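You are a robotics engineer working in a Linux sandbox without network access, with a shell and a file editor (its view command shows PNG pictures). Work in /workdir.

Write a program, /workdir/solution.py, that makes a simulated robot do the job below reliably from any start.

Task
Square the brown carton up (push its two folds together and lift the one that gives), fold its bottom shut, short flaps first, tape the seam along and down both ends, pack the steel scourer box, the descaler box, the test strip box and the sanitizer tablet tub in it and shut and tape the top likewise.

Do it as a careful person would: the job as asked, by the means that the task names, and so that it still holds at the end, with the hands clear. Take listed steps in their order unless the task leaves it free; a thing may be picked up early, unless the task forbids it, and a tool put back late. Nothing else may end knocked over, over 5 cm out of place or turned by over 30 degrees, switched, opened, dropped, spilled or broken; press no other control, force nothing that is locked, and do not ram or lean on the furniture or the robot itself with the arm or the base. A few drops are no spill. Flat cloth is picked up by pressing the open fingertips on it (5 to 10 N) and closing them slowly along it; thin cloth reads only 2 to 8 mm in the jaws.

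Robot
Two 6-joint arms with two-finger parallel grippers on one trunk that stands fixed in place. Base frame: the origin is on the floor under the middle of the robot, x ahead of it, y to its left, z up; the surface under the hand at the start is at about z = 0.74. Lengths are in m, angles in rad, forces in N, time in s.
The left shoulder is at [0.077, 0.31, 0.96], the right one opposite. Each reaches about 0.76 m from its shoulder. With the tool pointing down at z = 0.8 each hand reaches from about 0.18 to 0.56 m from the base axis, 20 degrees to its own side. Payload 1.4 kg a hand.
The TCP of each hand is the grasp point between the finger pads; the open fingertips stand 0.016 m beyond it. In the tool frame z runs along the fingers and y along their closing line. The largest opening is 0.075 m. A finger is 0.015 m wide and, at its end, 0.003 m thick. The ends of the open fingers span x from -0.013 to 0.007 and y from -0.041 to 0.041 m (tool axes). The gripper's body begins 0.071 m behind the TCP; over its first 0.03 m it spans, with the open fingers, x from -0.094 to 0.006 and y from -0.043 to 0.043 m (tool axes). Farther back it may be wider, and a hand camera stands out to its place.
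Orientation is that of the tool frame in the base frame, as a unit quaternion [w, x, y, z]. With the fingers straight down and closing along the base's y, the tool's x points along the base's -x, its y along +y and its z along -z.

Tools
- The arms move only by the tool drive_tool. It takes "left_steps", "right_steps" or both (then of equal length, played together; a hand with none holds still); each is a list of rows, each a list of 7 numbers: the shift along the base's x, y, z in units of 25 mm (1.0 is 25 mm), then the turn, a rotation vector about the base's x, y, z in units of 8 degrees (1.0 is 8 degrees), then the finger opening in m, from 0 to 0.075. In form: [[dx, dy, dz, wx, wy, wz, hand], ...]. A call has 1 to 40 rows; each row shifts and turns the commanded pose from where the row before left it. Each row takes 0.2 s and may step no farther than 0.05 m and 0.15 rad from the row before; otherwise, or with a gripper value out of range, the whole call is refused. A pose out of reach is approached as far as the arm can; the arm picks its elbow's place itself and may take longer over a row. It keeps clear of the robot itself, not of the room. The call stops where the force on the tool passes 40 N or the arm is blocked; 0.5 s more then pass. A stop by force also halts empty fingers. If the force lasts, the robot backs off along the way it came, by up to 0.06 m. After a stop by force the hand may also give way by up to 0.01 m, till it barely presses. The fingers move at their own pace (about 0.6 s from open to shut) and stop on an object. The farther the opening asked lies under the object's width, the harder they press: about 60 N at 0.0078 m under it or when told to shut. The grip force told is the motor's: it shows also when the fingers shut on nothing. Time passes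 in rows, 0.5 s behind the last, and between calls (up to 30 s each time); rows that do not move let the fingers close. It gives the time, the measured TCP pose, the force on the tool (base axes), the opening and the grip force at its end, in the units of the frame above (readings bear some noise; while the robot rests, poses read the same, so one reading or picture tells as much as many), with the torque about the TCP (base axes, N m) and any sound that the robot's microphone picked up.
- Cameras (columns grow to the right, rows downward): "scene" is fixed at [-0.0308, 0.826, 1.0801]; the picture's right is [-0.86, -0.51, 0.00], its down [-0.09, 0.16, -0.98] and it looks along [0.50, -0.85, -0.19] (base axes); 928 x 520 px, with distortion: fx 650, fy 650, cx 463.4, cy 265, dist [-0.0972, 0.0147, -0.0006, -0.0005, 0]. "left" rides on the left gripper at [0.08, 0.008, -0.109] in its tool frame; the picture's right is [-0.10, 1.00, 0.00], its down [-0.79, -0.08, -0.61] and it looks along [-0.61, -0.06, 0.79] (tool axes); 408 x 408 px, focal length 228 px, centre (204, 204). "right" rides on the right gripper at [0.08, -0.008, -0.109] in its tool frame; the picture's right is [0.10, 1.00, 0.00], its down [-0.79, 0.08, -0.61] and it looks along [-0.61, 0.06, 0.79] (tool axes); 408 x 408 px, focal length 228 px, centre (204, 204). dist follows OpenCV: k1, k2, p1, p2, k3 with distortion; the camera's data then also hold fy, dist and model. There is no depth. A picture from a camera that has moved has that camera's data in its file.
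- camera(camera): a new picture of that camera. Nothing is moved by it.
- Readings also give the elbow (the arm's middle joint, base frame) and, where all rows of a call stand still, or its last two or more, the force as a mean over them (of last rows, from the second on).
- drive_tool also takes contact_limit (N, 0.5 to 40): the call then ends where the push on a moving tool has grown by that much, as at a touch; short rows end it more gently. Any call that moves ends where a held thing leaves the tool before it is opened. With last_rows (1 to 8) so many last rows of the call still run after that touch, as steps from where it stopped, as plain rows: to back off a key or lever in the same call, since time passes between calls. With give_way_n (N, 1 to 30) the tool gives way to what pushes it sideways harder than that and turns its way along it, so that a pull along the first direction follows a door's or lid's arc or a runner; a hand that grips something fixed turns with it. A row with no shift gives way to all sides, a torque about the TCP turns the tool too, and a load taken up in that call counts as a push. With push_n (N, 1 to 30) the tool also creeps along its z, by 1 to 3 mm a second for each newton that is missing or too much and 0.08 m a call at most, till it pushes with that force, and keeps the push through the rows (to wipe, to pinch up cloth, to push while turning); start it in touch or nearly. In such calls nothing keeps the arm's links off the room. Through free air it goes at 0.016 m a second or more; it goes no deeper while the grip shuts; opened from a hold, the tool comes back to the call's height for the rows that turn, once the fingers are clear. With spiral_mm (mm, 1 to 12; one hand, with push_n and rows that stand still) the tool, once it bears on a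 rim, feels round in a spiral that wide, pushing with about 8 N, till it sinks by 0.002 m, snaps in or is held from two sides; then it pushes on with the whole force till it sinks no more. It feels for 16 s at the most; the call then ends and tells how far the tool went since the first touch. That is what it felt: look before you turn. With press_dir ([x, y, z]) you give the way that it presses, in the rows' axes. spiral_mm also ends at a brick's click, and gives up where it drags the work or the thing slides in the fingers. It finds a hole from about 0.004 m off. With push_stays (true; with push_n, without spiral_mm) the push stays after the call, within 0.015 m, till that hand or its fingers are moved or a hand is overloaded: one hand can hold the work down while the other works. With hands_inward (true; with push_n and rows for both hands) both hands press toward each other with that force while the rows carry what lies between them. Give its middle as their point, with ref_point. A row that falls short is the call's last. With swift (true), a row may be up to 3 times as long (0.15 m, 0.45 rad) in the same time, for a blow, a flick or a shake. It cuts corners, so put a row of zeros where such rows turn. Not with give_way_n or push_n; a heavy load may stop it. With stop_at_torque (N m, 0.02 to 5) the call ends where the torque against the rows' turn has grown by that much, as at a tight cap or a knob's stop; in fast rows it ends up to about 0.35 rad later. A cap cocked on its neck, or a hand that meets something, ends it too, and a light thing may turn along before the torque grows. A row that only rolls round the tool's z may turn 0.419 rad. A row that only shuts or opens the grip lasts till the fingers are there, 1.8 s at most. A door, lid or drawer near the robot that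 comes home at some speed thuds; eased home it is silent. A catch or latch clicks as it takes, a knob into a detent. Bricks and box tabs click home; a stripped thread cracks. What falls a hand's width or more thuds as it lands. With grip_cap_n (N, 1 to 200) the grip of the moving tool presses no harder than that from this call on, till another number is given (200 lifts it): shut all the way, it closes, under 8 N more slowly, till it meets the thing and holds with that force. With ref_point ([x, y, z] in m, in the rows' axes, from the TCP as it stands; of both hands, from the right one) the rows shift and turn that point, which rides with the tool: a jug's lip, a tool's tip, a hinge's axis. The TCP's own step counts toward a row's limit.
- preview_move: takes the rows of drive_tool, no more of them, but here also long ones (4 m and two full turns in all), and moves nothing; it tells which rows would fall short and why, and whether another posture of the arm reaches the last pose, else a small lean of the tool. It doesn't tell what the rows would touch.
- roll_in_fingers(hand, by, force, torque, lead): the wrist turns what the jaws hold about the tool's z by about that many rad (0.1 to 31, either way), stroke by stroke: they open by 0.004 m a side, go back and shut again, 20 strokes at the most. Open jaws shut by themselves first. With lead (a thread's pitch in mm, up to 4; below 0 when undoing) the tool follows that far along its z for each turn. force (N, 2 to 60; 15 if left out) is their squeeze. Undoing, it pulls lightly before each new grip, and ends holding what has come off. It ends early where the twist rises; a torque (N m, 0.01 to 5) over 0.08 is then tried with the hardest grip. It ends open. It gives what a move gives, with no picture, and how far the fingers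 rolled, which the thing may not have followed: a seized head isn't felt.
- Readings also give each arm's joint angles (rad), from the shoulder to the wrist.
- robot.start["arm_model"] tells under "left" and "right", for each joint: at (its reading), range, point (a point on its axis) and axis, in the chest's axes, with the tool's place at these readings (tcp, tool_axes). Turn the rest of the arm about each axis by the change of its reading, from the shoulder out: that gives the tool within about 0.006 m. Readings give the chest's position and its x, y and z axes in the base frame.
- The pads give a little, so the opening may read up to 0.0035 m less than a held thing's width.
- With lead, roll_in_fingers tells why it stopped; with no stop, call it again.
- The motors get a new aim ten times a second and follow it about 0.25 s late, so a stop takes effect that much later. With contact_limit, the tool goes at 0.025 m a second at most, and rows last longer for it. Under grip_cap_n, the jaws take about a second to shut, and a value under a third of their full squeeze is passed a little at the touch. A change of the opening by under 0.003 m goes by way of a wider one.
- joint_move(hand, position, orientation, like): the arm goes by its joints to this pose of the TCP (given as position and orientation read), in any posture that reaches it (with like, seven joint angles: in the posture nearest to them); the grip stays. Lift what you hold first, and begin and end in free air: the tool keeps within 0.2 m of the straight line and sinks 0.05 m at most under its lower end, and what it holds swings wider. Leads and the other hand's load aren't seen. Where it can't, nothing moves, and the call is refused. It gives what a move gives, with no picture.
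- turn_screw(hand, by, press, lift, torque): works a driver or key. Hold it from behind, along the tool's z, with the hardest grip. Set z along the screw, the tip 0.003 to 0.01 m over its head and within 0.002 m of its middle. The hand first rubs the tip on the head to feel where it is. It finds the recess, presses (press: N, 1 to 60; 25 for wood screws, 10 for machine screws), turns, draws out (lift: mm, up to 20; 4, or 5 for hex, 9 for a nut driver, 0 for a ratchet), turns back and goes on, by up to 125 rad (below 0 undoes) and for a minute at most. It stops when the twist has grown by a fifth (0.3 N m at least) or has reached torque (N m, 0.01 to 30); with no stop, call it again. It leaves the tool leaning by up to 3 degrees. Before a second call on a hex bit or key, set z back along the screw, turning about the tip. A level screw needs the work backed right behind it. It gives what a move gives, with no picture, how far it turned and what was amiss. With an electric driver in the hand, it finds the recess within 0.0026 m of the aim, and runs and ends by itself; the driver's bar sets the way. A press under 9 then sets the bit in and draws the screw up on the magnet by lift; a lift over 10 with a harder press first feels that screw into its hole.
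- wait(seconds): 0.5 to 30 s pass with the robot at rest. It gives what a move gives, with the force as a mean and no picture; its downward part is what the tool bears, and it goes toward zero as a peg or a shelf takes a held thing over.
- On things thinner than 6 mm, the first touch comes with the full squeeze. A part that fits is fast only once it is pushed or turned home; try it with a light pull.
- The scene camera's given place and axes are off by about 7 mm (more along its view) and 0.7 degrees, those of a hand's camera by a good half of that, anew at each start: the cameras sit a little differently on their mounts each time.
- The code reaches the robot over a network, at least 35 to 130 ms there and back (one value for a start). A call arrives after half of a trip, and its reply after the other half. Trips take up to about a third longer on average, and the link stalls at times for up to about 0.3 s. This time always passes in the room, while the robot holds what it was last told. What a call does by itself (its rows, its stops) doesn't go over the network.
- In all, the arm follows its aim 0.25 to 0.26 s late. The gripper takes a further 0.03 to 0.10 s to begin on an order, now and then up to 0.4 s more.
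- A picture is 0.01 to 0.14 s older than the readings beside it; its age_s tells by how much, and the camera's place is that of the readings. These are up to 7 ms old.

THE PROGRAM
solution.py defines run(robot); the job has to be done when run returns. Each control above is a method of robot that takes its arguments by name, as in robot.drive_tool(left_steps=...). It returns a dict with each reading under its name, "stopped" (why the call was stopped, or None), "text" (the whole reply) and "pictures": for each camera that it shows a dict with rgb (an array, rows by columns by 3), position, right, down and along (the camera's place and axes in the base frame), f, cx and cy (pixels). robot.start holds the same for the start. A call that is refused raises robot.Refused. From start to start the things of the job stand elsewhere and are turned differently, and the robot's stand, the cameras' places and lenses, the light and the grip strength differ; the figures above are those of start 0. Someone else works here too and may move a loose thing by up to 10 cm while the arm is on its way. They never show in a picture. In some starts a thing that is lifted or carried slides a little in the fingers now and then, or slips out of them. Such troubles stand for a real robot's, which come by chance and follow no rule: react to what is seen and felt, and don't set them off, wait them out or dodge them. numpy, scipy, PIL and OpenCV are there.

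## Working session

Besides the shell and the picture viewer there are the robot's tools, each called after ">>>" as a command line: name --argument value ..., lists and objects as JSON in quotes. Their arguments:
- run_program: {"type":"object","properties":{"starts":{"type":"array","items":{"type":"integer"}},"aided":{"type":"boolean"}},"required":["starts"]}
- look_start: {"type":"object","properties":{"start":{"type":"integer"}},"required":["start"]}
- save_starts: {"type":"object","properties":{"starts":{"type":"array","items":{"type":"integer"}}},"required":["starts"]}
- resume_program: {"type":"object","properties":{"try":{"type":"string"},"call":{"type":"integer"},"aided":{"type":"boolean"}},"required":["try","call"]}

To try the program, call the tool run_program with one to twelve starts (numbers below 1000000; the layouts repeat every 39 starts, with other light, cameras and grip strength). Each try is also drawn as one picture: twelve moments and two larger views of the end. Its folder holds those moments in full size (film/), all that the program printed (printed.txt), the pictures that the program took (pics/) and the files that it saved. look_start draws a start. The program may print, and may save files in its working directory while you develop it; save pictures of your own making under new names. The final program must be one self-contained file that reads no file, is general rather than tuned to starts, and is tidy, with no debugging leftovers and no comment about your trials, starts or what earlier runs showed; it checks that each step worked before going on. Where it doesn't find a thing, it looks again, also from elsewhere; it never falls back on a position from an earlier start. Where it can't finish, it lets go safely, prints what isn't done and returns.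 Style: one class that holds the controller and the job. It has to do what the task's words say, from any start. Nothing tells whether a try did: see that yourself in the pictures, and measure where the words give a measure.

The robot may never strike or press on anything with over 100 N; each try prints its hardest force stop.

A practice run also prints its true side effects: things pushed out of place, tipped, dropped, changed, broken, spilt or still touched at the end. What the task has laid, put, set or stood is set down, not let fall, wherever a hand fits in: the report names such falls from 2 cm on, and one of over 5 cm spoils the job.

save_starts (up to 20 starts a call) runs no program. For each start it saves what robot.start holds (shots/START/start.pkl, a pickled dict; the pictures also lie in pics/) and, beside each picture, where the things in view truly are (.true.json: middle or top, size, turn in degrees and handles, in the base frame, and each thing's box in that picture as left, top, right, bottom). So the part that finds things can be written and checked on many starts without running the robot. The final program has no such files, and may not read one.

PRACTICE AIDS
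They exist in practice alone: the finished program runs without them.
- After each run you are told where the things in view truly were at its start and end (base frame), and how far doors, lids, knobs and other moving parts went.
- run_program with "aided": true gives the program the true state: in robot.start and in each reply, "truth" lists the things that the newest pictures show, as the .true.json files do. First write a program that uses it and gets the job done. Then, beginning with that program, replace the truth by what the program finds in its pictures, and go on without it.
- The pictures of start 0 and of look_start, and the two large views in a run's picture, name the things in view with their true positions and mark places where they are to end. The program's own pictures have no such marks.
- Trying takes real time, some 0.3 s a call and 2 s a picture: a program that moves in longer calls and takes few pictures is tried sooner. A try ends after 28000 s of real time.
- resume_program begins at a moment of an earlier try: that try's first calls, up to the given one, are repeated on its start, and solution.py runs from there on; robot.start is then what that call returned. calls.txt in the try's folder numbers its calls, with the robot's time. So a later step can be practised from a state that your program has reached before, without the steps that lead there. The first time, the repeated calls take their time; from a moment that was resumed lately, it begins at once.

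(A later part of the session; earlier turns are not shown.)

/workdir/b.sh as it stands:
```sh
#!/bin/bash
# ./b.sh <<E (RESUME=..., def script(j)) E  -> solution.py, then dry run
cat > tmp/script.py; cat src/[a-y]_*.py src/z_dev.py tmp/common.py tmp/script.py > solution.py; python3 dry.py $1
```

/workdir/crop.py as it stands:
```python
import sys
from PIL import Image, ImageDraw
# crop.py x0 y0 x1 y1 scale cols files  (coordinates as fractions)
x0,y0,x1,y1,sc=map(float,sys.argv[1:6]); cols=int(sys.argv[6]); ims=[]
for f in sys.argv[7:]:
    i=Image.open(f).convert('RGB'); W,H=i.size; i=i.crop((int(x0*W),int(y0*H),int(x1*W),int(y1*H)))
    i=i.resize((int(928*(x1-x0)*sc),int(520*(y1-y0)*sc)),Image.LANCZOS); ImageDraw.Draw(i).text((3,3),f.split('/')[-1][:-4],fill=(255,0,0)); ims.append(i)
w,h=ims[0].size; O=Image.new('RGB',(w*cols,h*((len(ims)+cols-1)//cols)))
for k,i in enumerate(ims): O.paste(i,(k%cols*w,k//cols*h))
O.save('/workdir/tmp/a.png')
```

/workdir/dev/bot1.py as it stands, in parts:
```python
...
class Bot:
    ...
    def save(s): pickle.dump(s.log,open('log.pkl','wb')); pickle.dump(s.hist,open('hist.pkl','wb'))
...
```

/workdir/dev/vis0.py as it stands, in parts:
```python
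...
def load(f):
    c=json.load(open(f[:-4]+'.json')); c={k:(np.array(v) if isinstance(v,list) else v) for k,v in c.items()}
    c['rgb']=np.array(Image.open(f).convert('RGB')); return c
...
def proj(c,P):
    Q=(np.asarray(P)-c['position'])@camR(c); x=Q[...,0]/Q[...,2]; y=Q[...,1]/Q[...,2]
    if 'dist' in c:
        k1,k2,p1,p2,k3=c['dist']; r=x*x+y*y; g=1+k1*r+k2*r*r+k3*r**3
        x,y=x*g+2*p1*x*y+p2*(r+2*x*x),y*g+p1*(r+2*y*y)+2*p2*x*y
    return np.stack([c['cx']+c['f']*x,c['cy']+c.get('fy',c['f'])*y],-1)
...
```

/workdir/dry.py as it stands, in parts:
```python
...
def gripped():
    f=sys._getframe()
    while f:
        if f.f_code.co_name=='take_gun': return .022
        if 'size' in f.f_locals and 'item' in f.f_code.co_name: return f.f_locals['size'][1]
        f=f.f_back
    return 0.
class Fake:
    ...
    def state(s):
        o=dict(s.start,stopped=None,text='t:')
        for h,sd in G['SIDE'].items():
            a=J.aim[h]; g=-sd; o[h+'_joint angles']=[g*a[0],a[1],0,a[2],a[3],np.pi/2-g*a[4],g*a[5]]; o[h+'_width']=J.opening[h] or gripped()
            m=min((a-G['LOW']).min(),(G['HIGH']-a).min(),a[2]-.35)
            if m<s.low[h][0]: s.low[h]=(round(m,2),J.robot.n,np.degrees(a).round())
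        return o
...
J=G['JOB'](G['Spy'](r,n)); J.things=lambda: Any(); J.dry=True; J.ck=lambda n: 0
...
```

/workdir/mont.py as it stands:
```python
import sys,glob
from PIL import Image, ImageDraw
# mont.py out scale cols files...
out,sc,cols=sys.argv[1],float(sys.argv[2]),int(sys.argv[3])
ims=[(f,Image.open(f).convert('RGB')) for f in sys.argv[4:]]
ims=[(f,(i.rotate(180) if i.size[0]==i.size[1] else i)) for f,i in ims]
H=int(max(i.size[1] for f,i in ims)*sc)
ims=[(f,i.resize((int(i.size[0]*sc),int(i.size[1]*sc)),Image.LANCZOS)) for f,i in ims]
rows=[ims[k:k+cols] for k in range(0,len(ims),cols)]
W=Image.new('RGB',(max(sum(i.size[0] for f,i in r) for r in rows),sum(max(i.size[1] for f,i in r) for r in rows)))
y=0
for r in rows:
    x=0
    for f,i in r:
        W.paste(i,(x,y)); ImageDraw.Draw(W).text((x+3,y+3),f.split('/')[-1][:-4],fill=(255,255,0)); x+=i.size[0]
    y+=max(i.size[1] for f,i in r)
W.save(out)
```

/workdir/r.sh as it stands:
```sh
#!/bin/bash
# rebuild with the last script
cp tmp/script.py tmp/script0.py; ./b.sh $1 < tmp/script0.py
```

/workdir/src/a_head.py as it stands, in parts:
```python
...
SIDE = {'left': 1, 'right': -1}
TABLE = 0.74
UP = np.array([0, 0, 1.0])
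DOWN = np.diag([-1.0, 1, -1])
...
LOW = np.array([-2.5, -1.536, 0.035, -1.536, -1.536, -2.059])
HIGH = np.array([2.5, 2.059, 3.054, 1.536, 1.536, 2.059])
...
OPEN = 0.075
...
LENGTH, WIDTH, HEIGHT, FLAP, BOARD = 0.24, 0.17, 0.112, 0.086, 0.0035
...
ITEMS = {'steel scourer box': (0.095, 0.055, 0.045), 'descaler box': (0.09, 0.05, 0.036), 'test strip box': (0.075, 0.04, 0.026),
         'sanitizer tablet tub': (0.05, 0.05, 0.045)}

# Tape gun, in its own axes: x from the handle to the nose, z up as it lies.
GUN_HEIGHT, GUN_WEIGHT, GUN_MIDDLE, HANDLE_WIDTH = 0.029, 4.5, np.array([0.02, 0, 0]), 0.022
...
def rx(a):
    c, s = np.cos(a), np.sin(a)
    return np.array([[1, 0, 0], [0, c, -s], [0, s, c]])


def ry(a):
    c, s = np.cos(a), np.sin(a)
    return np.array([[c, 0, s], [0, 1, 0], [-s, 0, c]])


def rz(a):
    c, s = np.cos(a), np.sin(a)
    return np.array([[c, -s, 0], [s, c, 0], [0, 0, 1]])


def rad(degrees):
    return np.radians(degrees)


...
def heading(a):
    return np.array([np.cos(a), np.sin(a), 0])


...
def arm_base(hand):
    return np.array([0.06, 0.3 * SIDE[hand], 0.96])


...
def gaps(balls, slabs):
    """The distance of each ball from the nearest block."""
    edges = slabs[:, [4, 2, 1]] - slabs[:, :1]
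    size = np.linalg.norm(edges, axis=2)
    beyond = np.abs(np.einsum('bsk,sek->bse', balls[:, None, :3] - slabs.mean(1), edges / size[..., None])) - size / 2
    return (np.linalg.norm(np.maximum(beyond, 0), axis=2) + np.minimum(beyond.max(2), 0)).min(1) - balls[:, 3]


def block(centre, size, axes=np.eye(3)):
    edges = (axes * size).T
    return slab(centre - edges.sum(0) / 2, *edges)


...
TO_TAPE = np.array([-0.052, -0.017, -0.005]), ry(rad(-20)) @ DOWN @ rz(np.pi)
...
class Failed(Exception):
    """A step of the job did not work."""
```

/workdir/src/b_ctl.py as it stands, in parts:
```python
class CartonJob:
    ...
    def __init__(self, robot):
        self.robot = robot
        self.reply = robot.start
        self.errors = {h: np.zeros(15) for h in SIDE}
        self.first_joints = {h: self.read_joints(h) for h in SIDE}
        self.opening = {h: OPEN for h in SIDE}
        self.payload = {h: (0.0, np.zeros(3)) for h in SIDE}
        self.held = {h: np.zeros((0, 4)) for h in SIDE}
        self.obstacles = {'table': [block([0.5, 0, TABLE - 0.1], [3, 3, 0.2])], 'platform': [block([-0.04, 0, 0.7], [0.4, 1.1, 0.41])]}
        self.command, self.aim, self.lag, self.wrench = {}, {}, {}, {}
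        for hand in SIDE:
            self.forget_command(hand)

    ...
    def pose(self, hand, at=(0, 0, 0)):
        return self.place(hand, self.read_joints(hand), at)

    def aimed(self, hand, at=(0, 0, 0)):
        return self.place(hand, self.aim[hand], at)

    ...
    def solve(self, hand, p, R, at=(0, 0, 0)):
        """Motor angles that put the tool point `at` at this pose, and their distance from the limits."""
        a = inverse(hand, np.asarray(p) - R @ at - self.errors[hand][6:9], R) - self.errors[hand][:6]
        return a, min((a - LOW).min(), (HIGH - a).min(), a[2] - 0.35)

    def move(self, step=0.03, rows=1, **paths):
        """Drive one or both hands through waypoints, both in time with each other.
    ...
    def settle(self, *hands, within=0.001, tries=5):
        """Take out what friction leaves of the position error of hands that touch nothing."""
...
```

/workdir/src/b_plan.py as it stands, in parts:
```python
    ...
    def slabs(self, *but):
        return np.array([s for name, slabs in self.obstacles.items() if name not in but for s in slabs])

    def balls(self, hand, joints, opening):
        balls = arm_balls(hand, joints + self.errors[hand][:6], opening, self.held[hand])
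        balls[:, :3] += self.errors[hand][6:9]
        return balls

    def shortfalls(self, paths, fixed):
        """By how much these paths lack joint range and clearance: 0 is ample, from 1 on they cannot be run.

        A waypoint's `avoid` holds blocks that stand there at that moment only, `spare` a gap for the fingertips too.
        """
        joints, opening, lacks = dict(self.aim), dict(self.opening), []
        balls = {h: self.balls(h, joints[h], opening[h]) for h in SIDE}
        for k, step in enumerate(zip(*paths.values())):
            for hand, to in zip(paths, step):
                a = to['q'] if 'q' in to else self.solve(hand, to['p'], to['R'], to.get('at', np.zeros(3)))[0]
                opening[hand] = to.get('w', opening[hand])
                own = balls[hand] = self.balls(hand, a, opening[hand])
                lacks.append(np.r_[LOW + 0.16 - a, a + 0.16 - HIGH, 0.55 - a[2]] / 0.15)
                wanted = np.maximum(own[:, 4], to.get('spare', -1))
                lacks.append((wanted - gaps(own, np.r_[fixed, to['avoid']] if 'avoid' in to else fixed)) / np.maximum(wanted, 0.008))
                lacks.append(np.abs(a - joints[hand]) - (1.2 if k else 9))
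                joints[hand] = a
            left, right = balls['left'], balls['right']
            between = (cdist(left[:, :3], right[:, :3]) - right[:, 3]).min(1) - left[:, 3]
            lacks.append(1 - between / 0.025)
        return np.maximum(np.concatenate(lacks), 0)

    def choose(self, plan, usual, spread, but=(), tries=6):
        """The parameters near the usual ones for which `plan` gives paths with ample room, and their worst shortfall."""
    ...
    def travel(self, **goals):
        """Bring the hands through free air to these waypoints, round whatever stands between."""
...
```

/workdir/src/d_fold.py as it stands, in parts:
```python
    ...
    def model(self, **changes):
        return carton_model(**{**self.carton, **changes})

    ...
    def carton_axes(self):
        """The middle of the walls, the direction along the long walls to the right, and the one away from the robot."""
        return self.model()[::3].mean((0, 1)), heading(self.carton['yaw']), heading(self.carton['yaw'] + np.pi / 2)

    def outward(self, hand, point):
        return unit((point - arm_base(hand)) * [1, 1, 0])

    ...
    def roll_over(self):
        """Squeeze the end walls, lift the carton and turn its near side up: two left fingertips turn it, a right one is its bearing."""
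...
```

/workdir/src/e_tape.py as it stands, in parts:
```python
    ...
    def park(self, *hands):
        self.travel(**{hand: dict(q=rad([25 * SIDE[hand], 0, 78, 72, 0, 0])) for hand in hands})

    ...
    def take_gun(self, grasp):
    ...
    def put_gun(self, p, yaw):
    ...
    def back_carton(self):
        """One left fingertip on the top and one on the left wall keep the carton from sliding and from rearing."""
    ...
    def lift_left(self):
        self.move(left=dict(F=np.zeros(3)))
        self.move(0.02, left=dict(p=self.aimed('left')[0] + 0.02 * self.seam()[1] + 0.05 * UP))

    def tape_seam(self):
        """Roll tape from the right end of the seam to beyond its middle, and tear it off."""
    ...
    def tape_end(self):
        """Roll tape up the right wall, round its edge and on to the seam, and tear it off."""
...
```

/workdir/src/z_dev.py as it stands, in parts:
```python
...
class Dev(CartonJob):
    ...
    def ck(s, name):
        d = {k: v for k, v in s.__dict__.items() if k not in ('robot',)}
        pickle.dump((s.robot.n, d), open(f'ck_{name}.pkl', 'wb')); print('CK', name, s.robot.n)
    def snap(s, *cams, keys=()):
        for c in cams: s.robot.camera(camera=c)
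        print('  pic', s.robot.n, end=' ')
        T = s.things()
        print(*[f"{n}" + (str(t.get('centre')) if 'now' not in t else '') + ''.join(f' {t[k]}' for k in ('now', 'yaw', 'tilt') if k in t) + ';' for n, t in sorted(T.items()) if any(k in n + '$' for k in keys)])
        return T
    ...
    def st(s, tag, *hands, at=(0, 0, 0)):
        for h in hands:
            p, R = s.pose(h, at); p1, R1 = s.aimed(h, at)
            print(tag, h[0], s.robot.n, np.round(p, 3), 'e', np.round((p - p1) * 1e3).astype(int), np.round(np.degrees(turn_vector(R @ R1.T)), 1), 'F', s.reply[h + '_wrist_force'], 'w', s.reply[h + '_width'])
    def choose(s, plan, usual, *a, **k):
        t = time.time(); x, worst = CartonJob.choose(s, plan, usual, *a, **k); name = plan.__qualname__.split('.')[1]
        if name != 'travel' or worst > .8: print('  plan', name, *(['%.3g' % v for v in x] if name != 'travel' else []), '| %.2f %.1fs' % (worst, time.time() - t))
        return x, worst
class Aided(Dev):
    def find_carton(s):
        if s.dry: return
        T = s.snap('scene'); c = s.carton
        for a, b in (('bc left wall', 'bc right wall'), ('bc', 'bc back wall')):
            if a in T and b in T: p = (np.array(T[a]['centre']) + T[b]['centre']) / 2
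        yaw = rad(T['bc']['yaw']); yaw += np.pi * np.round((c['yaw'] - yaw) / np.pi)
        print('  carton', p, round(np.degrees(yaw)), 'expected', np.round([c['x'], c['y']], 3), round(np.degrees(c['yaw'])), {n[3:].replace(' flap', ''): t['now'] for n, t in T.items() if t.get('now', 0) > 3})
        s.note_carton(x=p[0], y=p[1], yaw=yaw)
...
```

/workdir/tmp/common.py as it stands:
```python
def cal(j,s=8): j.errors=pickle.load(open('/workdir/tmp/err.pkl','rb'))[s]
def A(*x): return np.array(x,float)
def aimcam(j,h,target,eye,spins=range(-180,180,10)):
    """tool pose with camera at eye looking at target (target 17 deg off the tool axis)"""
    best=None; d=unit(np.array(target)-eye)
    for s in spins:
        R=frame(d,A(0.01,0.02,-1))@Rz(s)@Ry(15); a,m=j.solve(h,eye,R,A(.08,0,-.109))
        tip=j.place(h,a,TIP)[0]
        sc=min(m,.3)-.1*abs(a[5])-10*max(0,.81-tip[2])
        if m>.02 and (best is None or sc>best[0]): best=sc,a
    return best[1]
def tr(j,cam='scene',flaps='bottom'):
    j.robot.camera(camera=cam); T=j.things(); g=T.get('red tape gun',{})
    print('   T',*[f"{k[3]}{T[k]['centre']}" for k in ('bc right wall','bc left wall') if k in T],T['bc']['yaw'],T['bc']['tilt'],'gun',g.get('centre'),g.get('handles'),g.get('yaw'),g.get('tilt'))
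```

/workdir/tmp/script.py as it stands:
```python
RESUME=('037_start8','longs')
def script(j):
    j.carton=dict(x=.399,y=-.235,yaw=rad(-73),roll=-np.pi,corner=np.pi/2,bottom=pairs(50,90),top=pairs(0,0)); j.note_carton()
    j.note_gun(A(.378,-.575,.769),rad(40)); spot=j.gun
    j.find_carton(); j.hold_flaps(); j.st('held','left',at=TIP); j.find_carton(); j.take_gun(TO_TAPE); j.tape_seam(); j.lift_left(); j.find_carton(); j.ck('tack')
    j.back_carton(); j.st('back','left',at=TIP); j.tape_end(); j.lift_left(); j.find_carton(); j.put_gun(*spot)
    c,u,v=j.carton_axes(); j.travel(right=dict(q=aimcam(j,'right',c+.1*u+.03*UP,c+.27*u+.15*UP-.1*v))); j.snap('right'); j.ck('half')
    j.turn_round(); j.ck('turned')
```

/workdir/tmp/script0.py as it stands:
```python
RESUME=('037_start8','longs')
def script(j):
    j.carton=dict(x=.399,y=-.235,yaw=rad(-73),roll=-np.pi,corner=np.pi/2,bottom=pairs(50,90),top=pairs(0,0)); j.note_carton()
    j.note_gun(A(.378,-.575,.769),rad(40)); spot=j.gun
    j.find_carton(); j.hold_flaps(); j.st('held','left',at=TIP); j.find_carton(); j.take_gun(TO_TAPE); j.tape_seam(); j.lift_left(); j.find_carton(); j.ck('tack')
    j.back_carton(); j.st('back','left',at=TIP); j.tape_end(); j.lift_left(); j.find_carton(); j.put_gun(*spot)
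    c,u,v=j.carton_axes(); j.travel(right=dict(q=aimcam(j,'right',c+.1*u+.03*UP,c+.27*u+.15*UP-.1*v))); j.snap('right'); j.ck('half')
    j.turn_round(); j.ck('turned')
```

>>> resume_program --try "037_start8" --call 94 --aided true

```text
start 8: the program ran to its end; ended at 345 s after 55 calls; force stops 0; side effects: none; picture: runs/045_start8/film.png
truly, at the start (base frame, m): brown carton middle [0.39, -0.165, 0.742], turned -90.0 degrees; steel scourer box middle [0.263, 0.018, 0.762], turned 106.0 degrees; brown carton inside top [0.34, -0.165, 0.828], turned -90.0 degrees; descaler box middle [0.454, 0.034, 0.758], turned -130.0 degrees; test strip box middle [0.321, 0.119, 0.753], turned -21.0 degrees; sanitizer tablet tub middle [0.557, 0.027, 0.762], turned -147.0 degrees; brown carton front bottom flap middle [0.291, -0.165, 0.742], turned to 0.0 degrees (shut 90.0, open 0.0); brown carton left bottom flap middle [0.295, -0.13, 0.749], turned to 0.0 degrees (shut 90.0, open 0.0); brown carton back bottom flap middle [0.291, -0.335, 0.752], turned to 0.0 degrees (shut 90.0, open 0.0); brown carton left wall middle [0.39, -0.13, 0.749], turned to 2.0 degrees (shut 90.0, open 0.0); brown carton back wall middle [0.39, -0.335, 0.752], turned to 178.0 degrees (shut 90.0, open 0.0); brown carton front top flap middle [0.489, -0.165, 0.742], turned to 0.0 degrees (shut 90.0, open 0.0); brown carton left top flap middle [0.485, -0.13, 0.749], turned to 0.0 degrees (shut 90.0, open 0.0); brown carton back top flap middle [0.489, -0.335, 0.752], turned to 0.0 degrees (shut 90.0, open 0.0); blue tea towel middle [0.382, 0.302, 0.764], its own corners [[0.32, 0.398, 0.742], [0.338, 0.267, 0.741], [0.362, 0.2, 0.742], [0.518, 0.381, 0.742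]], 27% lying open; red tape gun middle [0.399, -0.54, 0.769], turned 0.0 degrees
truly, at the end (base frame, m): brown carton middle [0.469, -0.219, 0.881], turned 114.0 degrees; steel scourer box middle [0.263, 0.018, 0.762], turned 106.0 degrees; brown carton inside top [0.39, -0.255, 0.931], turned 114.0 degrees; descaler box middle [0.454, 0.034, 0.758], turned -130.0 degrees; test strip box middle [0.321, 0.119, 0.753], turned -21.0 degrees; sanitizer tablet tub middle [0.557, 0.027, 0.762], turned -147.0 degrees; brown carton left bottom flap middle [0.422, -0.324, 0.928], turned to 97.1 degrees (shut 90.0, open 0.0); brown carton right bottom flap middle [0.355, -0.181, 0.931], turned to 92.6 degrees (shut 90.0, open 0.0); brown carton right wall middle [0.338, -0.141, 0.881], turned to 87.7 degrees (shut 90.0, open 0.0); brown carton left wall middle [0.439, -0.363, 0.881], turned to 87.7 degrees (shut 90.0, open 0.0); brown carton front bottom flap middle [0.43, -0.237, 0.937], turned to 90.4 degrees (shut 90.0, open 0.0); brown carton back bottom flap middle [0.347, -0.267, 0.937], turned to 90.2 degrees (shut 90.0, open 0.0); brown carton back wall middle [0.308, -0.285, 0.881], turned to 92.3 degrees (shut 90.0, open 0.0); brown carton right top flap middle [0.339, -0.141, 0.787], turned to 0.0 degrees (shut 90.0, open 0.0); brown carton front top flap middle [0.469, -0.22, 0.783], turned to 0.5 degrees (shut 90.0, open 0.0); brown carton back top flap middle [0.308, -0.285, 0.783], turned to 0.5 degrees (shut 90.0, open 0.0)
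truly, parts that move: brown carton front bottom flap turns from 90 (shut) to 0 (open) degrees: 0 at the start, -1.5 to 90.4 on the way, 90.4 at the end; brown carton left bottom flap turns from 90 (shut) to 0 (open) degrees: 0 at the start, 0 to 97.6 on the way, 97.1 at the end; brown carton back bottom flap turns from 90 (shut) to 0 (open) degrees: 0 at the start, -1.5 to 90.3 on the way, 90.2 at the end; brown carton left wall turns from 90 (shut) to 0 (open) degrees: 2 at the start, 2 to 87.8 on the way, 87.7 at the end; brown carton back wall turns from 90 (shut) to 0 (open) degrees: 178 at the start, 92.2 to 178 on the way, 92.3 at the end; brown carton front top flap turns from 90 (shut) to 0 (open) degrees: 0 at the start, 0 to 2.8 on the way, 0.5 at the end; brown carton left top flap turns from 90 (shut) to 0 (open) degrees: 0 at the start, 0 to 0 on the way, -0 at the end; brown carton back top flap turns from 90 (shut) to 0 (open) degrees: 0 at the start, -1.9 to 0.7 on the way, 0.5 at the end
  pic 95 
  carton [ 0.3985 -0.2385  0.881 ] -73 expected [ 0.399 -0.235] -73 {'back bottom': 51.9, 'left bottom': 97.3, 'front bottom': 48.9, 'back wall': 92.3, 'right bottom': 92.8, 'left wall': 87.7, 'right wall': 87.7}
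  plan hold_flaps 45 0 | 0.00 0.0s
held l 100 [ 0.369 -0.146  0.936] e [-3  6 -3] [1.6 0.3 0.3] F [0.6, -0.8, 9.7] w 0.0401
  pic 101 
  carton [ 0.399 -0.239  0.881] -73 expected [ 0.398 -0.238] -73 {'left bottom': 97.3, 'left wall': 87.7, 'front bottom': 90.4, 'back bottom': 90.1, 'back wall': 92.3, 'right bottom': 92.8, 'right wall': 87.7}
  pic 103 
  >> 111  heard: rip
  >> 112  heard: rip
  >> 113  heard: rip
  >> 114  heard: rip, rip
  >> 116  heard: snap
  pic 119 
  carton [ 0.399  -0.2395  0.881 ] -73 expected [ 0.399 -0.239] -73 {'left bottom': 97.2, 'left wall': 87.7, 'front bottom': 90.4, 'back bottom': 90.3, 'back wall': 92.3, 'right bottom': 92.8, 'right wall': 87.7}
CK tack 119
  plan back_carton 2.08 -21.7 | 0.04 0.1s
back l 122 [ 0.369 -0.154  0.926] e [-1  2 -3] [0.8 0.4 0.6] F [-2.7, 5.0, 4.4] w 0.0749
  >> 126  heard: rip
  >> 127  heard: rip
  >> 131  heard: rip
  >> 133  heard: snap
  pic 136 
  carton [ 0.399  -0.2395  0.881 ] -73 expected [ 0.399 -0.24 ] -73 {'left bottom': 97.2, 'left wall': 87.7, 'front bottom': 90.4, 'back bottom': 90.2, 'back wall': 92.3, 'right bottom': 92.7, 'right wall': 87.7}
  pic 143 
CK half 143
  plan turn_round 44.8 -28.8 -62 49.9 -18 33.9 38.3 13.7 20.6 55.7 28.8 55.6 | 0.18 11.2s
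  pic 146 
  carton [ 0.3975 -0.243   0.881 ] 40 expected [ 0.399 -0.24 ] 37 {'front bottom': 90.4, 'back bottom': 90.2, 'right bottom': 92.6, 'back wall': 92.3, 'left bottom': 97.2, 'right wall': 87.7, 'left wall': 87.7}
  plan turn_round 37.7 -50.5 1.49 50.1 -13.9 -5.51 54.3 3.67 44.8 61.1 11.6 55 | 0.22 1.8s
  pic 149 
  carton [ 0.3885 -0.252   0.881 ] 114 expected [ 0.397 -0.243] 107 {'left bottom': 97.1, 'right bottom': 92.6, 'right wall': 87.7, 'left wall': 87.7, 'front bottom': 90.4, 'back bottom': 90.2, 'back wall': 92.3}
CK turned 149
```

```bash
cd /workdir && ls runs/045_start8/pics/*.png; python3 crop.py .4 .15 .72 .65 2 3 $(ls runs/045_start8/pics/*scene.png | tail -3); cp tmp/a.png tmp/b.png; python3 mont.py tmp/a.png 1.5 1 $(ls runs/045_start8/pics/*right.png | tail -1)
```

```text
runs/045_start8/pics/128_scene.png
runs/045_start8/pics/134_scene.png
runs/045_start8/pics/135_scene.png
runs/045_start8/pics/136_right.png
runs/045_start8/pics/154_scene.png
runs/045_start8/pics/172_scene.png
runs/045_start8/pics/180_right.png
runs/045_start8/pics/184_scene.png
runs/045_start8/pics/187_scene.png
```

View /workdir/tmp/b.png

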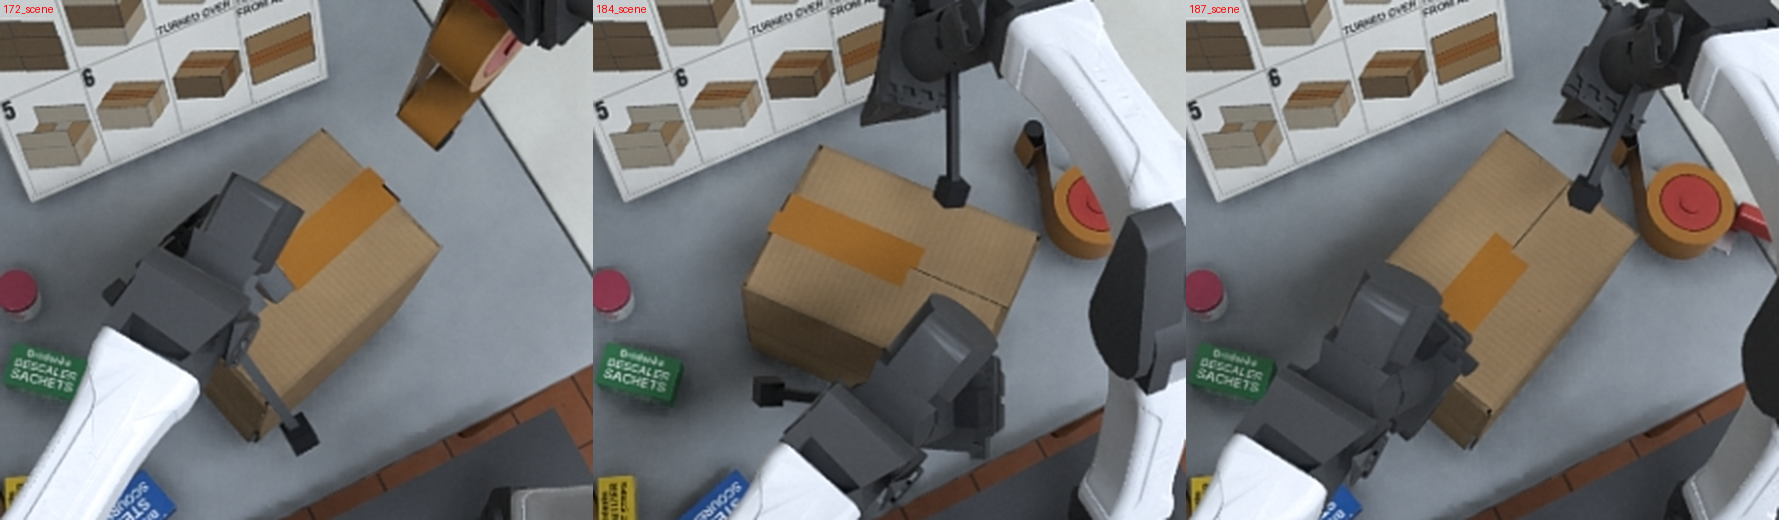

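View /workdir/tmp/a.png

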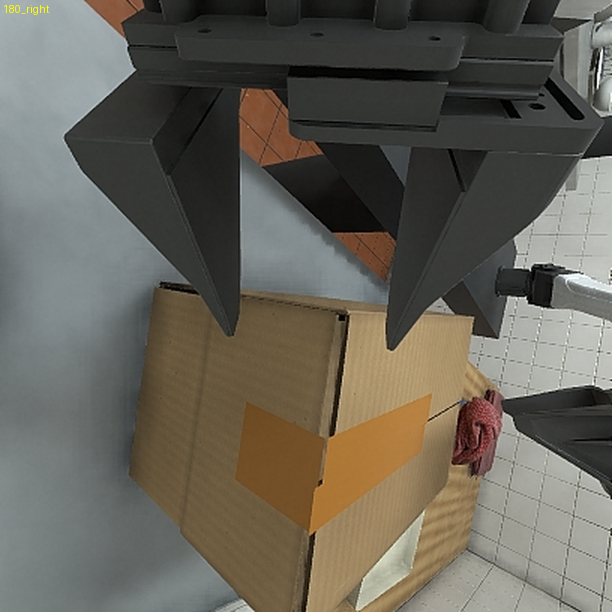

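```bash
cd /workdir
cat > src/f_pack.py <<'E'

    # ------------------------------------------------------------------ packing

    def note_item(self, name, p, yaw):
        self.items[name] = p, yaw
        self.obstacles[name] = [block(p + ITEMS[name][2] / 2 * UP, ITEMS[name], rz(yaw))]

    def plan_carry(self, name, hand, goal, goal_yaw, rim):
        """The best way for this hand to take the item from where it stands down to the goal, and its worst shortfall."""
        length, width, height = ITEMS[name]
        start, start_yaw = self.items[name]
        walls, round_ = self.model(), length == width
        if round_:
            start_yaw = np.arctan2(*self.outward(hand, start)[1::-1])

        def plan(tilt, shift, tip, lean_from, swing_from, lean_to, swing_to):
            def grip(p, yaw, tilt, lean, lift, opening):
                return dict(p=p + (shift * (not round_)) * heading(yaw) + (max(height - 0.012, 0.02) + lift) * UP, w=opening, avoid=walls,
                            R=rz(yaw) @ rx(rad(lean)) @ ry(-rad(tilt)) @ DOWN, spare=0.002, apart=True)

            first, last = start_yaw + turns[0] + rad(swing_from) * round_, goal_yaw + turns[1] + rad(swing_to)
            return {hand: [grip(start, first, tilt, lean_from, lift, min(OPEN, width + 0.022)) for lift in (0.07, 0)] +
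                          [grip(goal, last, tilt + tip, lean_to, lift, width + 0.006) for lift in (rim + 0.025, rim / 2, 0)]}

        best = None, np.inf
        for turns in itertools.product((0,) if round_ else (0, np.pi), (0, np.pi)):
            x, worst = self.choose(plan, [12, 0, 0, 0, 0, 0, 0], [15, 0.008, 4, 6, 50, 6, 6], but=['carton', name], tries=2)
            if worst < best[1]:
                best = plan(*x)[hand], worst
        return best

    def carry_item(self, name, hand, path, goal, goal_yaw):
        size = ITEMS[name]
        over, at, above, _, down = path
        self.travel(**{hand: over})
        self.move(0.012, **{hand: at})
        self.settle(hand, within=0.002, tries=2)
        self.move(rows=4, **{hand: dict(w=size[1] - 0.006)})
        print('   grip', self.reply[hand + '_width'], self.reply[hand + '_gripper_force'], self.reply[hand + '_wrist_force'])
        if self.reply[hand + '_width'] < size[1] - 0.005:
            raise Failed(f'the {name} is not in the fingers')
        corners = (self.obstacles.pop(name)[0] - at['p']) @ at['R']
        self.held[hand] = np.c_[corners + 0.3 * (corners.mean(0) - corners), np.full(8, 0.012)]
        self.move(0.015, **{hand: dict(p=over['p'])})
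        print('   lifted', self.reply[hand + '_width'], self.reply[hand + '_wrist_force'], self.pose(hand)[0] - self.aimed(hand)[0])
        self.travel(**{hand: dict(above, w=self.opening[hand])})
        self.move(0.02, **{hand: dict(p=down['p'] + 0.06 * UP)})
        self.settle(hand, within=0.002, tries=2)
        self.move(0.008, **{hand: dict(p=down['p'] + 0.002 * UP)})
        self.st('   down', hand)
        self.move(rows=3, **{hand: dict(w=down['w'])})
        self.held[hand] = np.zeros((0, 4))
        self.note_item(name, goal, goal_yaw)
        self.move(0.02, **{hand: dict(p=above['p'])})

    def pack_item(self, name):
        """Set the item down in its quarter of the carton. One that the right hand cannot take there is fetched nearer by the left."""
        middle, u, v = self.carton_axes()
        along, across = BERTHS[name]
        berth = np.r_[middle[:2], TABLE + 2 * BOARD] + along * u + across * v, self.carton['yaw']
        for hand in ('right', 'left'):
            path, worst = self.plan_carry(name, hand, *berth, HEIGHT + FLAP)
            if worst < 0.9:
                self.carry_item(name, hand, path, *berth)
                self.park(hand)
                return True
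        spot = self.relay_spot(name)
        path, worst = self.plan_carry(name, 'left', *spot, 0.04)
        if worst > 1:
            raise Failed(f'the {name} is out of reach')
        self.carry_item(name, 'left', path, *spot)
        self.park('left')

    def relay_spot(self, name):
        """A free place on the table that both hands reach."""
        spots = np.array([(x, y, TABLE + 0.03, 0.05) for x in np.arange(0.26, 0.46, 0.01) for y in np.arange(-0.1, 0.12, 0.01)])
        room = gaps(spots, self.slabs(name, 'table'))
        far = np.max([np.linalg.norm((spots[:, :3] - arm_base(hand))[:, :2], axis=1) for hand in SIDE], 0)
        spot = spots[np.argmax(4 * np.minimum(room, 0.035) - np.maximum(far, 0.42)), :3] * [1, 1, 0] + TABLE * UP
        return spot, rad(25)
E
python3 - <<'E'
s=open('/workdir/src/a_head.py').read()
s=s.replace('''(0.05, 0.05, 0.045)}
''','''(0.05, 0.05, 0.045)}
BERTHS = dict(zip(ITEMS, ((0.052, 0.029), (-0.052, 0.031), (0.052, -0.037), (-0.048, -0.034))))
''')
open('/workdir/src/a_head.py','w').write(s)
s=open('/workdir/src/b_plan.py').read()
s=s.replace("(1.2 if k else 9)","(1.2 if k and 'apart' not in to else 9)")
open('/workdir/src/b_plan.py','w').write(s)
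s=open('/workdir/src/b_ctl.py').read()
s=s.replace("        self.command, self.aim,","        self.carton, self.gun, self.grasp, self.items = {}, None, None, {}\n        self.command, self.aim,")
open('/workdir/src/b_ctl.py','w').write(s)
E
cat >> tmp/common.py <<'E'
def items(j,s=8):
    T=pickle.load(open('/workdir/tmp/lay.pkl','rb'))[s]; j.items={}
    for n in ITEMS: j.note_item(n,A(*T[n]['centre'][:2],TABLE),rad(T[n]['yaw']))
E
./b.sh <<'E'
RESUME=('045_start8','turned')
def script(j):
    spot=j.gun; items(j); j.obstacles['leaflet']=[block(A(.769,-.245,.87),[.193,.42,.265])]
    j.park('left'); j.take_gun(TO_TAPE); j.tape_seam(); j.find_carton()
    j.back_carton(); j.tape_end(); j.lift_left(); j.put_gun(*spot); j.find_carton(); j.ck('taped')
    for k in range(2): j.roll_over(); j.find_carton()
    j.park('left','right'); j.ck('upright')
    for n in ITEMS:
        if not j.pack_item(n): j.pack_item(n)
        j.snap('scene',keys=[n])
    j.ck('packed')
E
```

```text
  plan back_carton 5.42 -26.7 | 0.10 0.0s
  plan roll_over 31.2 50 29.1 -51.9 20.4 29.7 -42.6 12.9 | 0.05 1.0s
  plan roll_over 29 41.8 28.6 -42.2 14.4 27.7 -42 17 | 0.46 1.1s
  plan plan_carry 2.4 -0.016 8 0.563 -4.34e-17 12 -9.27 | 1.56 0.3s
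  plan plan_carry 0.72 -0.000716 6.88 0.146 -6.42e-16 -11.9 3.17 | 1.11 0.3s
  plan plan_carry 6.4 -0.016 8 -12 -2.8e-15 12 -3.21 | 2.38 0.3s
  plan plan_carry -1.28 0.0011 8 -12 9.17e-16 -11.7 6.18 | 1.88 0.3s
  plan plan_carry 41.1 -0.0129 8 12 -9.39e-15 12 4.93 | 5.66 0.5s
  plan plan_carry 14.9 -0.016 0.393 12 -1.66e-14 -12 -12 | 42.06 0.3s
  plan plan_carry 42 -0.016 8 1.03e-16 2.9e-16 12 12 | 2.32 0.5s
  plan plan_carry 1.11 -0.0159 -1.86 -0.00228 -9.55e-17 -12 -11.9 | 33.92 0.3s
  plan plan_carry -12.7 0.016 1.22 12 -1.4e-19 -0.778 -0.39 | 4.71 0.3s
  plan plan_carry 5.29 0.00742 8 12 -1.64e-15 -0.861 -11.6 | 4.92 0.2s
  plan plan_carry 6.53 0.0035 -6.24 -0.188 -1e-15 4.47 7.13 | 0.21 0.1s
  plan plan_carry 15.7 -0.000638 0.263 6.87e-19 -8.01e-18 0.718 -0.0349 | 0.02 0.1s
   grip 0.049 0.0 [-0.4, 0.6, -0.6]
DRY FAIL Failed('the steel scourer box is not in the fingers') [(1079, 'script'), (984, 'pack_item'), (954, 'carry_item')]
        if not j.pack_item(n): j.pack_item(n)
```

```bash
cd /workdir && python3 - <<'E'
s=open('dry.py').read()
s=s.replace("o[h+'_width']=J.opening[h] or gripped()","o[h+'_width']=max(J.opening[h],gripped())")
open('dry.py','w').write(s)
s=open('src/z_dev.py').read()
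s=s.replace("""'| %.2f %.1fs' % (worst, time.time() - t))
        return x, worst
""","""'| %.2f %.1fs' % (worst, time.time() - t), s.why(plan(*x), k.get('but', a[1] if len(a) > 1 else ())) if worst > .6 else '')
        return x, worst
    def why(s, paths, but):
        out = []; balls = {h: s.balls(h, s.aim[h], s.opening[h]) for h in SIDE}
        for k, step in enumerate(zip(*paths.values())):
            for h, to in zip(paths, step):
                a = to['q'] if 'q' in to else s.solve(h, to['p'], to['R'], to.get('at', np.zeros(3)))[0]
                b = balls[h] = s.balls(h, a, to.get('w', s.opening[h])); l = np.r_[np.maximum(LOW + .16 - a, a + .16 - HIGH), .55 - a[2]] / .15
                out.append((l.max(), f'{h[0]}{k} J{l.argmax() + 1}')); w = np.maximum(b[:, 4], to.get('spare', -1))
                for n, sl in [*s.obstacles.items(), *([('avoid', to['avoid'])] if 'avoid' in to else [])]:
                    if n not in but: l = (w - gaps(b, np.array(sl))) / np.maximum(w, .008); out.append((l.max(), f'{h[0]}{k} {n[:8]} b{l.argmax()}'))
            d = cdist(balls['left'][:, :3], balls['right'][:, :3]) - balls['right'][:, 3] - balls['left'][:, 3:4]; out.append((1 - d.min() / .025, f'{k} arms'))
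        return '; '.join('%s %.1f' % (n, v) for v, n in sorted(out)[::-1][:3])
""")
open('src/z_dev.py','w').write(s)
E
./r.sh | grep -v "grip\|lifted"
```

```text
  plan back_carton 5.42 -26.7 | 0.10 0.0s 
  plan roll_over 31.2 50 29.1 -51.9 20.4 29.7 -42.6 12.9 | 0.05 0.9s 
  plan roll_over 29 41.8 28.6 -42.2 14.4 27.7 -42 17 | 0.46 0.9s 
  plan plan_carry 2.4 -0.016 8 0.563 -4.34e-17 12 -9.27 | 1.56 0.3s r1 avoid b37 1.6; r4 avoid b10 1.2; r0 avoid b37 0.6
  plan plan_carry 0.72 -0.000716 6.88 0.146 -6.42e-16 -11.9 3.17 | 1.11 0.3s r4 avoid b36 1.1; r1 avoid b37 0.3; r3 avoid b18 -0.1
  plan plan_carry 6.4 -0.016 8 -12 -2.8e-15 12 -3.21 | 2.38 0.2s r1 J6 2.4; r0 J6 2.4; r4 avoid b10 0.7
  plan plan_carry -1.28 0.0011 8 -12 9.17e-16 -11.7 6.18 | 1.88 0.3s r1 J6 1.9; r0 J6 1.9; r4 avoid b36 1.3
  plan plan_carry 41.1 -0.0129 8 12 -9.39e-15 12 4.93 | 5.66 0.4s l1 J6 5.7; l0 J6 5.7; l2 J7 3.1
  plan plan_carry 14.9 -0.016 0.393 12 -1.66e-14 -12 -12 | 42.06 0.2s l2 J4 42.1; l3 J4 36.6; l4 J4 33.6
  plan plan_carry 42 -0.016 8 1.03e-16 2.9e-16 12 12 | 2.32 0.4s l2 J7 2.3; l3 avoid b37 1.6; l4 avoid b37 1.6
  plan plan_carry 1.11 -0.0159 -1.86 -0.00228 -9.55e-17 -12 -11.9 | 33.92 0.3s l2 J4 33.9; l3 J7 17.6; l4 J7 14.5
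  plan plan_carry -12.7 0.016 1.22 12 -1.4e-19 -0.778 -0.39 | 4.71 0.2s l1 J6 4.7; l0 J6 4.7; l1 table b11 -0.8
  plan plan_carry 5.29 0.00742 8 12 -1.64e-15 -0.861 -11.6 | 4.92 0.2s l1 J6 4.9; l0 J6 4.9; l4 platform b21 0.6
  plan plan_carry 6.53 0.0035 -6.24 -0.188 -1e-15 4.47 7.13 | 0.21 0.1s 
  plan plan_carry 15.7 -0.000638 0.263 6.87e-19 -8.01e-18 0.718 -0.0349 | 0.02 0.1s 
  plan plan_carry 4.74 -0.016 8 12 -8.7e-16 12 -5.46 | 1.88 0.2s r1 platform b37 1.9; r4 avoid b10 0.9; r3 avoid b21 0.1
  plan plan_carry -1.11 -0.00162 8 9.29 1.45e-15 -11.9 3.66 | 1.13 0.3s r4 avoid b36 1.1; r1 platform b37 0.4; r3 avoid b18 -0.1
  plan plan_carry 7.37 -0.016 8 12 -1.26e-08 12 -1.84 | 3.57 0.2s r1 J6 3.6; r0 J6 3.6; r4 avoid b10 0.5
  plan plan_carry 1.65 -0.016 -0.348 12 2.9e-15 -11.3 1.58 | 3.44 0.2s r1 J6 3.4; r0 J6 3.4; r4 avoid b35 1.1
  plan plan_carry 42 0.00128 8 12 1.52e-15 12 4.86 | 4.54 0.4s l2 J7 4.5; l1 platform b37 4.2; l0 platform b37 4.2
  plan plan_carry 0.933 -0.016 -1.7 4.81 -2.17e-15 -12 -12 | 33.91 0.3s l2 J4 33.9; l3 J7 17.6; l4 J7 14.5
  plan plan_carry 42 -0.016 8 -7.34 1.89e-15 12 12 | 2.32 0.4s l2 J7 2.3; l3 avoid b37 1.6; l4 avoid b37 1.6
  plan plan_carry 1.08 -0.0159 -1.82 0.934 -9.64e-15 -12 -11.9 | 33.95 0.3s l2 J4 33.9; l3 J7 17.7; l4 J7 14.6
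  plan plan_carry -5.78 0.00225 -0.364 0.943 -1.66e-17 0.386 0.221 | 0.04 0.1s 
  plan plan_carry -9.18 -0.016 8 3.87 7.52e-16 0.0232 -8.86 | 0.48 0.1s 
  plan plan_carry 5.52 -0.0127 -8 0.766 1.93e-16 5.56 12 | 0.34 0.1s 
  plan plan_carry 17.7 -0.001 0.0342 0.388 1.26e-17 0.414 0.0251 | 0.02 0.1s 
  plan plan_carry 6.8 -0.0143 5.3 -12 -6.21e-06 11.9 -0.833 | 6.78 0.2s r1 J6 6.8; r0 J6 6.8; r4 avoid b35 1.1
  plan plan_carry 6.94 -0.0157 8 -12 1.09e-11 -11.8 3.43 | 6.78 0.3s r1 J6 6.8; r0 J6 6.8; r4 avoid b21 0.6
  plan plan_carry 7 -0.00117 1.14 -5 2.33e-16 12 -2.25 | 1.09 0.2s r4 avoid b35 1.1; r1 avoid b37 0.1; r0 avoid b37 0.0
  plan plan_carry 14.3 -0.00904 7.96 -12 1.65e-15 -12 -0.329 | 0.42 0.1s 
  plan plan_carry 29 0.00153 1.21 3e-17 6.9e-17 -9.86 5.19 | 0.59 0.3s 
  plan plan_carry 9 0.000872 -0.212 -4.45e-17 -2.3e-16 7.23 -7.54 | 1.08 0.2s r4 avoid b35 1.1; r2 J4 0.7; r3 avoid b7 0.5
  plan plan_carry 29 0.00153 1.21 3e-17 6.9e-17 -9.86 5.19 | 0.59 0.3s 
  plan plan_carry 9 0.000872 -0.212 -4.45e-17 -2.3e-16 7.23 -7.54 | 1.08 0.3s r4 avoid b35 1.1; r2 J4 0.7; r3 avoid b7 0.5
  plan plan_carry 20.7 2.23e-19 -8 11.9 -45.1 -6.75 11.9 | 1.38 0.4s r4 avoid b35 1.4; r2 J4 1.0; r3 avoid b18 0.7
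  plan plan_carry 26.7 9.06e-22 0.575 0.126 -11.3 9.26 -6.12 | 0.64 0.3s r2 J4 0.6; r4 avoid b7 0.6; r3 avoid b7 0.6
dry ok 96 calls 248 s {'left': (np.float64(0.17), 161, array([-62.,  50.,  31.,  79.,  27., -82.])), 'right': (np.float64(0.06), 239, array([ 20.,  13.,  85.,  84.,  26., -78.]))}
```

```bash
cd /workdir && cat dev/vis0.py | head -40; python3 - <<'E'
import pickle,numpy as np
for s in range(39):
    p=pickle.load(open(f'/workdir/shots/{s}/start.pkl','rb'))['pictures']['scene']; print(s,np.round(p['position'],2),int(p['f']),end=' | ')
E
```

```text
import json,numpy as np,cv2
from PIL import Image
def load(f):
    c=json.load(open(f[:-4]+'.json')); c={k:(np.array(v) if isinstance(v,list) else v) for k,v in c.items()}
    c['rgb']=np.array(Image.open(f).convert('RGB')); return c
def camR(c): return np.c_[c['right'],c['down'],c['along']]
def proj(c,P):
    Q=(np.asarray(P)-c['position'])@camR(c); x=Q[...,0]/Q[...,2]; y=Q[...,1]/Q[...,2]
    if 'dist' in c:
        k1,k2,p1,p2,k3=c['dist']; r=x*x+y*y; g=1+k1*r+k2*r*r+k3*r**3
        x,y=x*g+2*p1*x*y+p2*(r+2*x*x),y*g+p1*(r+2*y*y)+2*p2*x*y
    return np.stack([c['cx']+c['f']*x,c['cy']+c.get('fy',c['f'])*y],-1)
def ortho(c,z,x0,x1,y0,y1,res,grid=.05):
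    X,Y=np.meshgrid(np.arange(x1,x0,-res),np.arange(y1,y0,-res),indexing='ij')
    uv=proj(c,np.stack([X,Y,0*X+z],-1)).astype(np.float32)
    im=cv2.remap(c['rgb'],uv[...,0],uv[...,1],cv2.INTER_CUBIC)
    if grid:
        for x in np.arange(np.ceil(x0/grid)*grid,x1,grid):
            r=int(round((x1-x)/res)); im[r:r+1,::3]=(0,255,255); cv2.putText(im,f'{x:.2f}',(0,r),0,.35,(0,255,255))
        for y in np.arange(np.ceil(y0/grid)*grid,y1,grid):
            r=int(round((y1-y)/res)); im[::3,r:r+1]=(0,255,255); cv2.putText(im,f'{y:.2f}',(r,10),0,.35,(0,255,255))
    return im
0 [-0.03  0.83  1.08] 650 | 1 [0.06 0.44 2.08] 650 | 2 [-0.04 -0.95  1.08] 650 | 3 [0.   0.24 1.8 ] 540 | 4 [ 0.01 -0.8   1.27] 571 | 5 [0.08 1.09 1.4 ] 650 | 6 [0.05 0.96 1.27] 650 | 7 [ 0.14 -0.97  1.15] 650 | 8 [0.14 0.01 1.74] 438 | 9 [-0.04 -0.72  1.27] 628 | 10 [0.04 0.07 2.14] 650 | 11 [-0.01  0.97  1.25] 650 | 12 [ 0.49 -0.6   1.21] 650 | 13 [ 0.2  -0.14  1.81] 514 | 14 [0.19 0.68 1.16] 650 | 15 [ 0.   -0.84  1.13] 650 | 16 [ 0.23 -0.17  1.78] 506 | 17 [0.09 0.13 1.84] 484 | 18 [-0.14 -1.11  1.27] 650 | 19 [-0.03 -0.79  1.21] 650 | 20 [ 0.14 -0.41  2.15] 650 | 21 [ 0.08 -0.87  1.11] 650 | 22 [0.04 0.11 1.78] 440 | 23 [-0.02 -1.1   1.37] 650 | 24 [ 0.09 -0.26  2.07] 650 | 25 [ 0.12 -0.1   1.73] 514 | 26 [-0.07 -0.8   1.25] 617 | 27 [0.06 0.59 1.13] 650 | 28 [0.16 0.69 1.1 ] 650 | 29 [ 0.29 -0.32  1.77] 591 | 30 [ 0.19 -0.93  1.09] 650 | 31 [ 0.17 -0.21  1.75] 540 | 32 [ 0.17 -0.92  1.2 ] 596 | 33 [0.14 0.26 1.8 ] 537 | 34 [-0.16 -1.13  1.28] 650 | 35 [ 0.12 -0.92  1.04] 650 | 36 [ 0.03 -0.83  1.21] 608 | 37 [ 0.06 -0.76  1.24] 650 | 38 [-0.16 -1.68  1.21] 650 | 
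```

```bash
cd /workdir && cat > tmp/pl.py <<'E'
exec(open('src/a_head.py').read()); exec(open('dev/vis0.py').read())
import glob
ims=[]
for s in (2,14,35,22):
    c=load(glob.glob(f'shots/{s}/pics/*scene.png')[0]); im=c['rgb'].copy()
    for z,col in ((.9,(0,255,0)),):
        P=np.array([[.16,-.55,z],[.16,.55,z],[-.2,.55,z],[-.2,-.55,z],[.16,-.55,z]])
        for a,b in zip(P,P[1:]):
            L=np.linspace(a,b,120); L=L[(L-c['position'])@c['along']>.2]
            for q in proj(c,L): 
                if abs(q).max()<2000: cv2.circle(im,(int(q[0]),int(q[1])),1,col,-1)
    ims.append(im)
Image.fromarray(np.vstack([np.hstack(ims[:2]),np.hstack(ims[2:])])).save('tmp/a.png')
E
python3 tmp/pl.py
```

```text
(no output)
```

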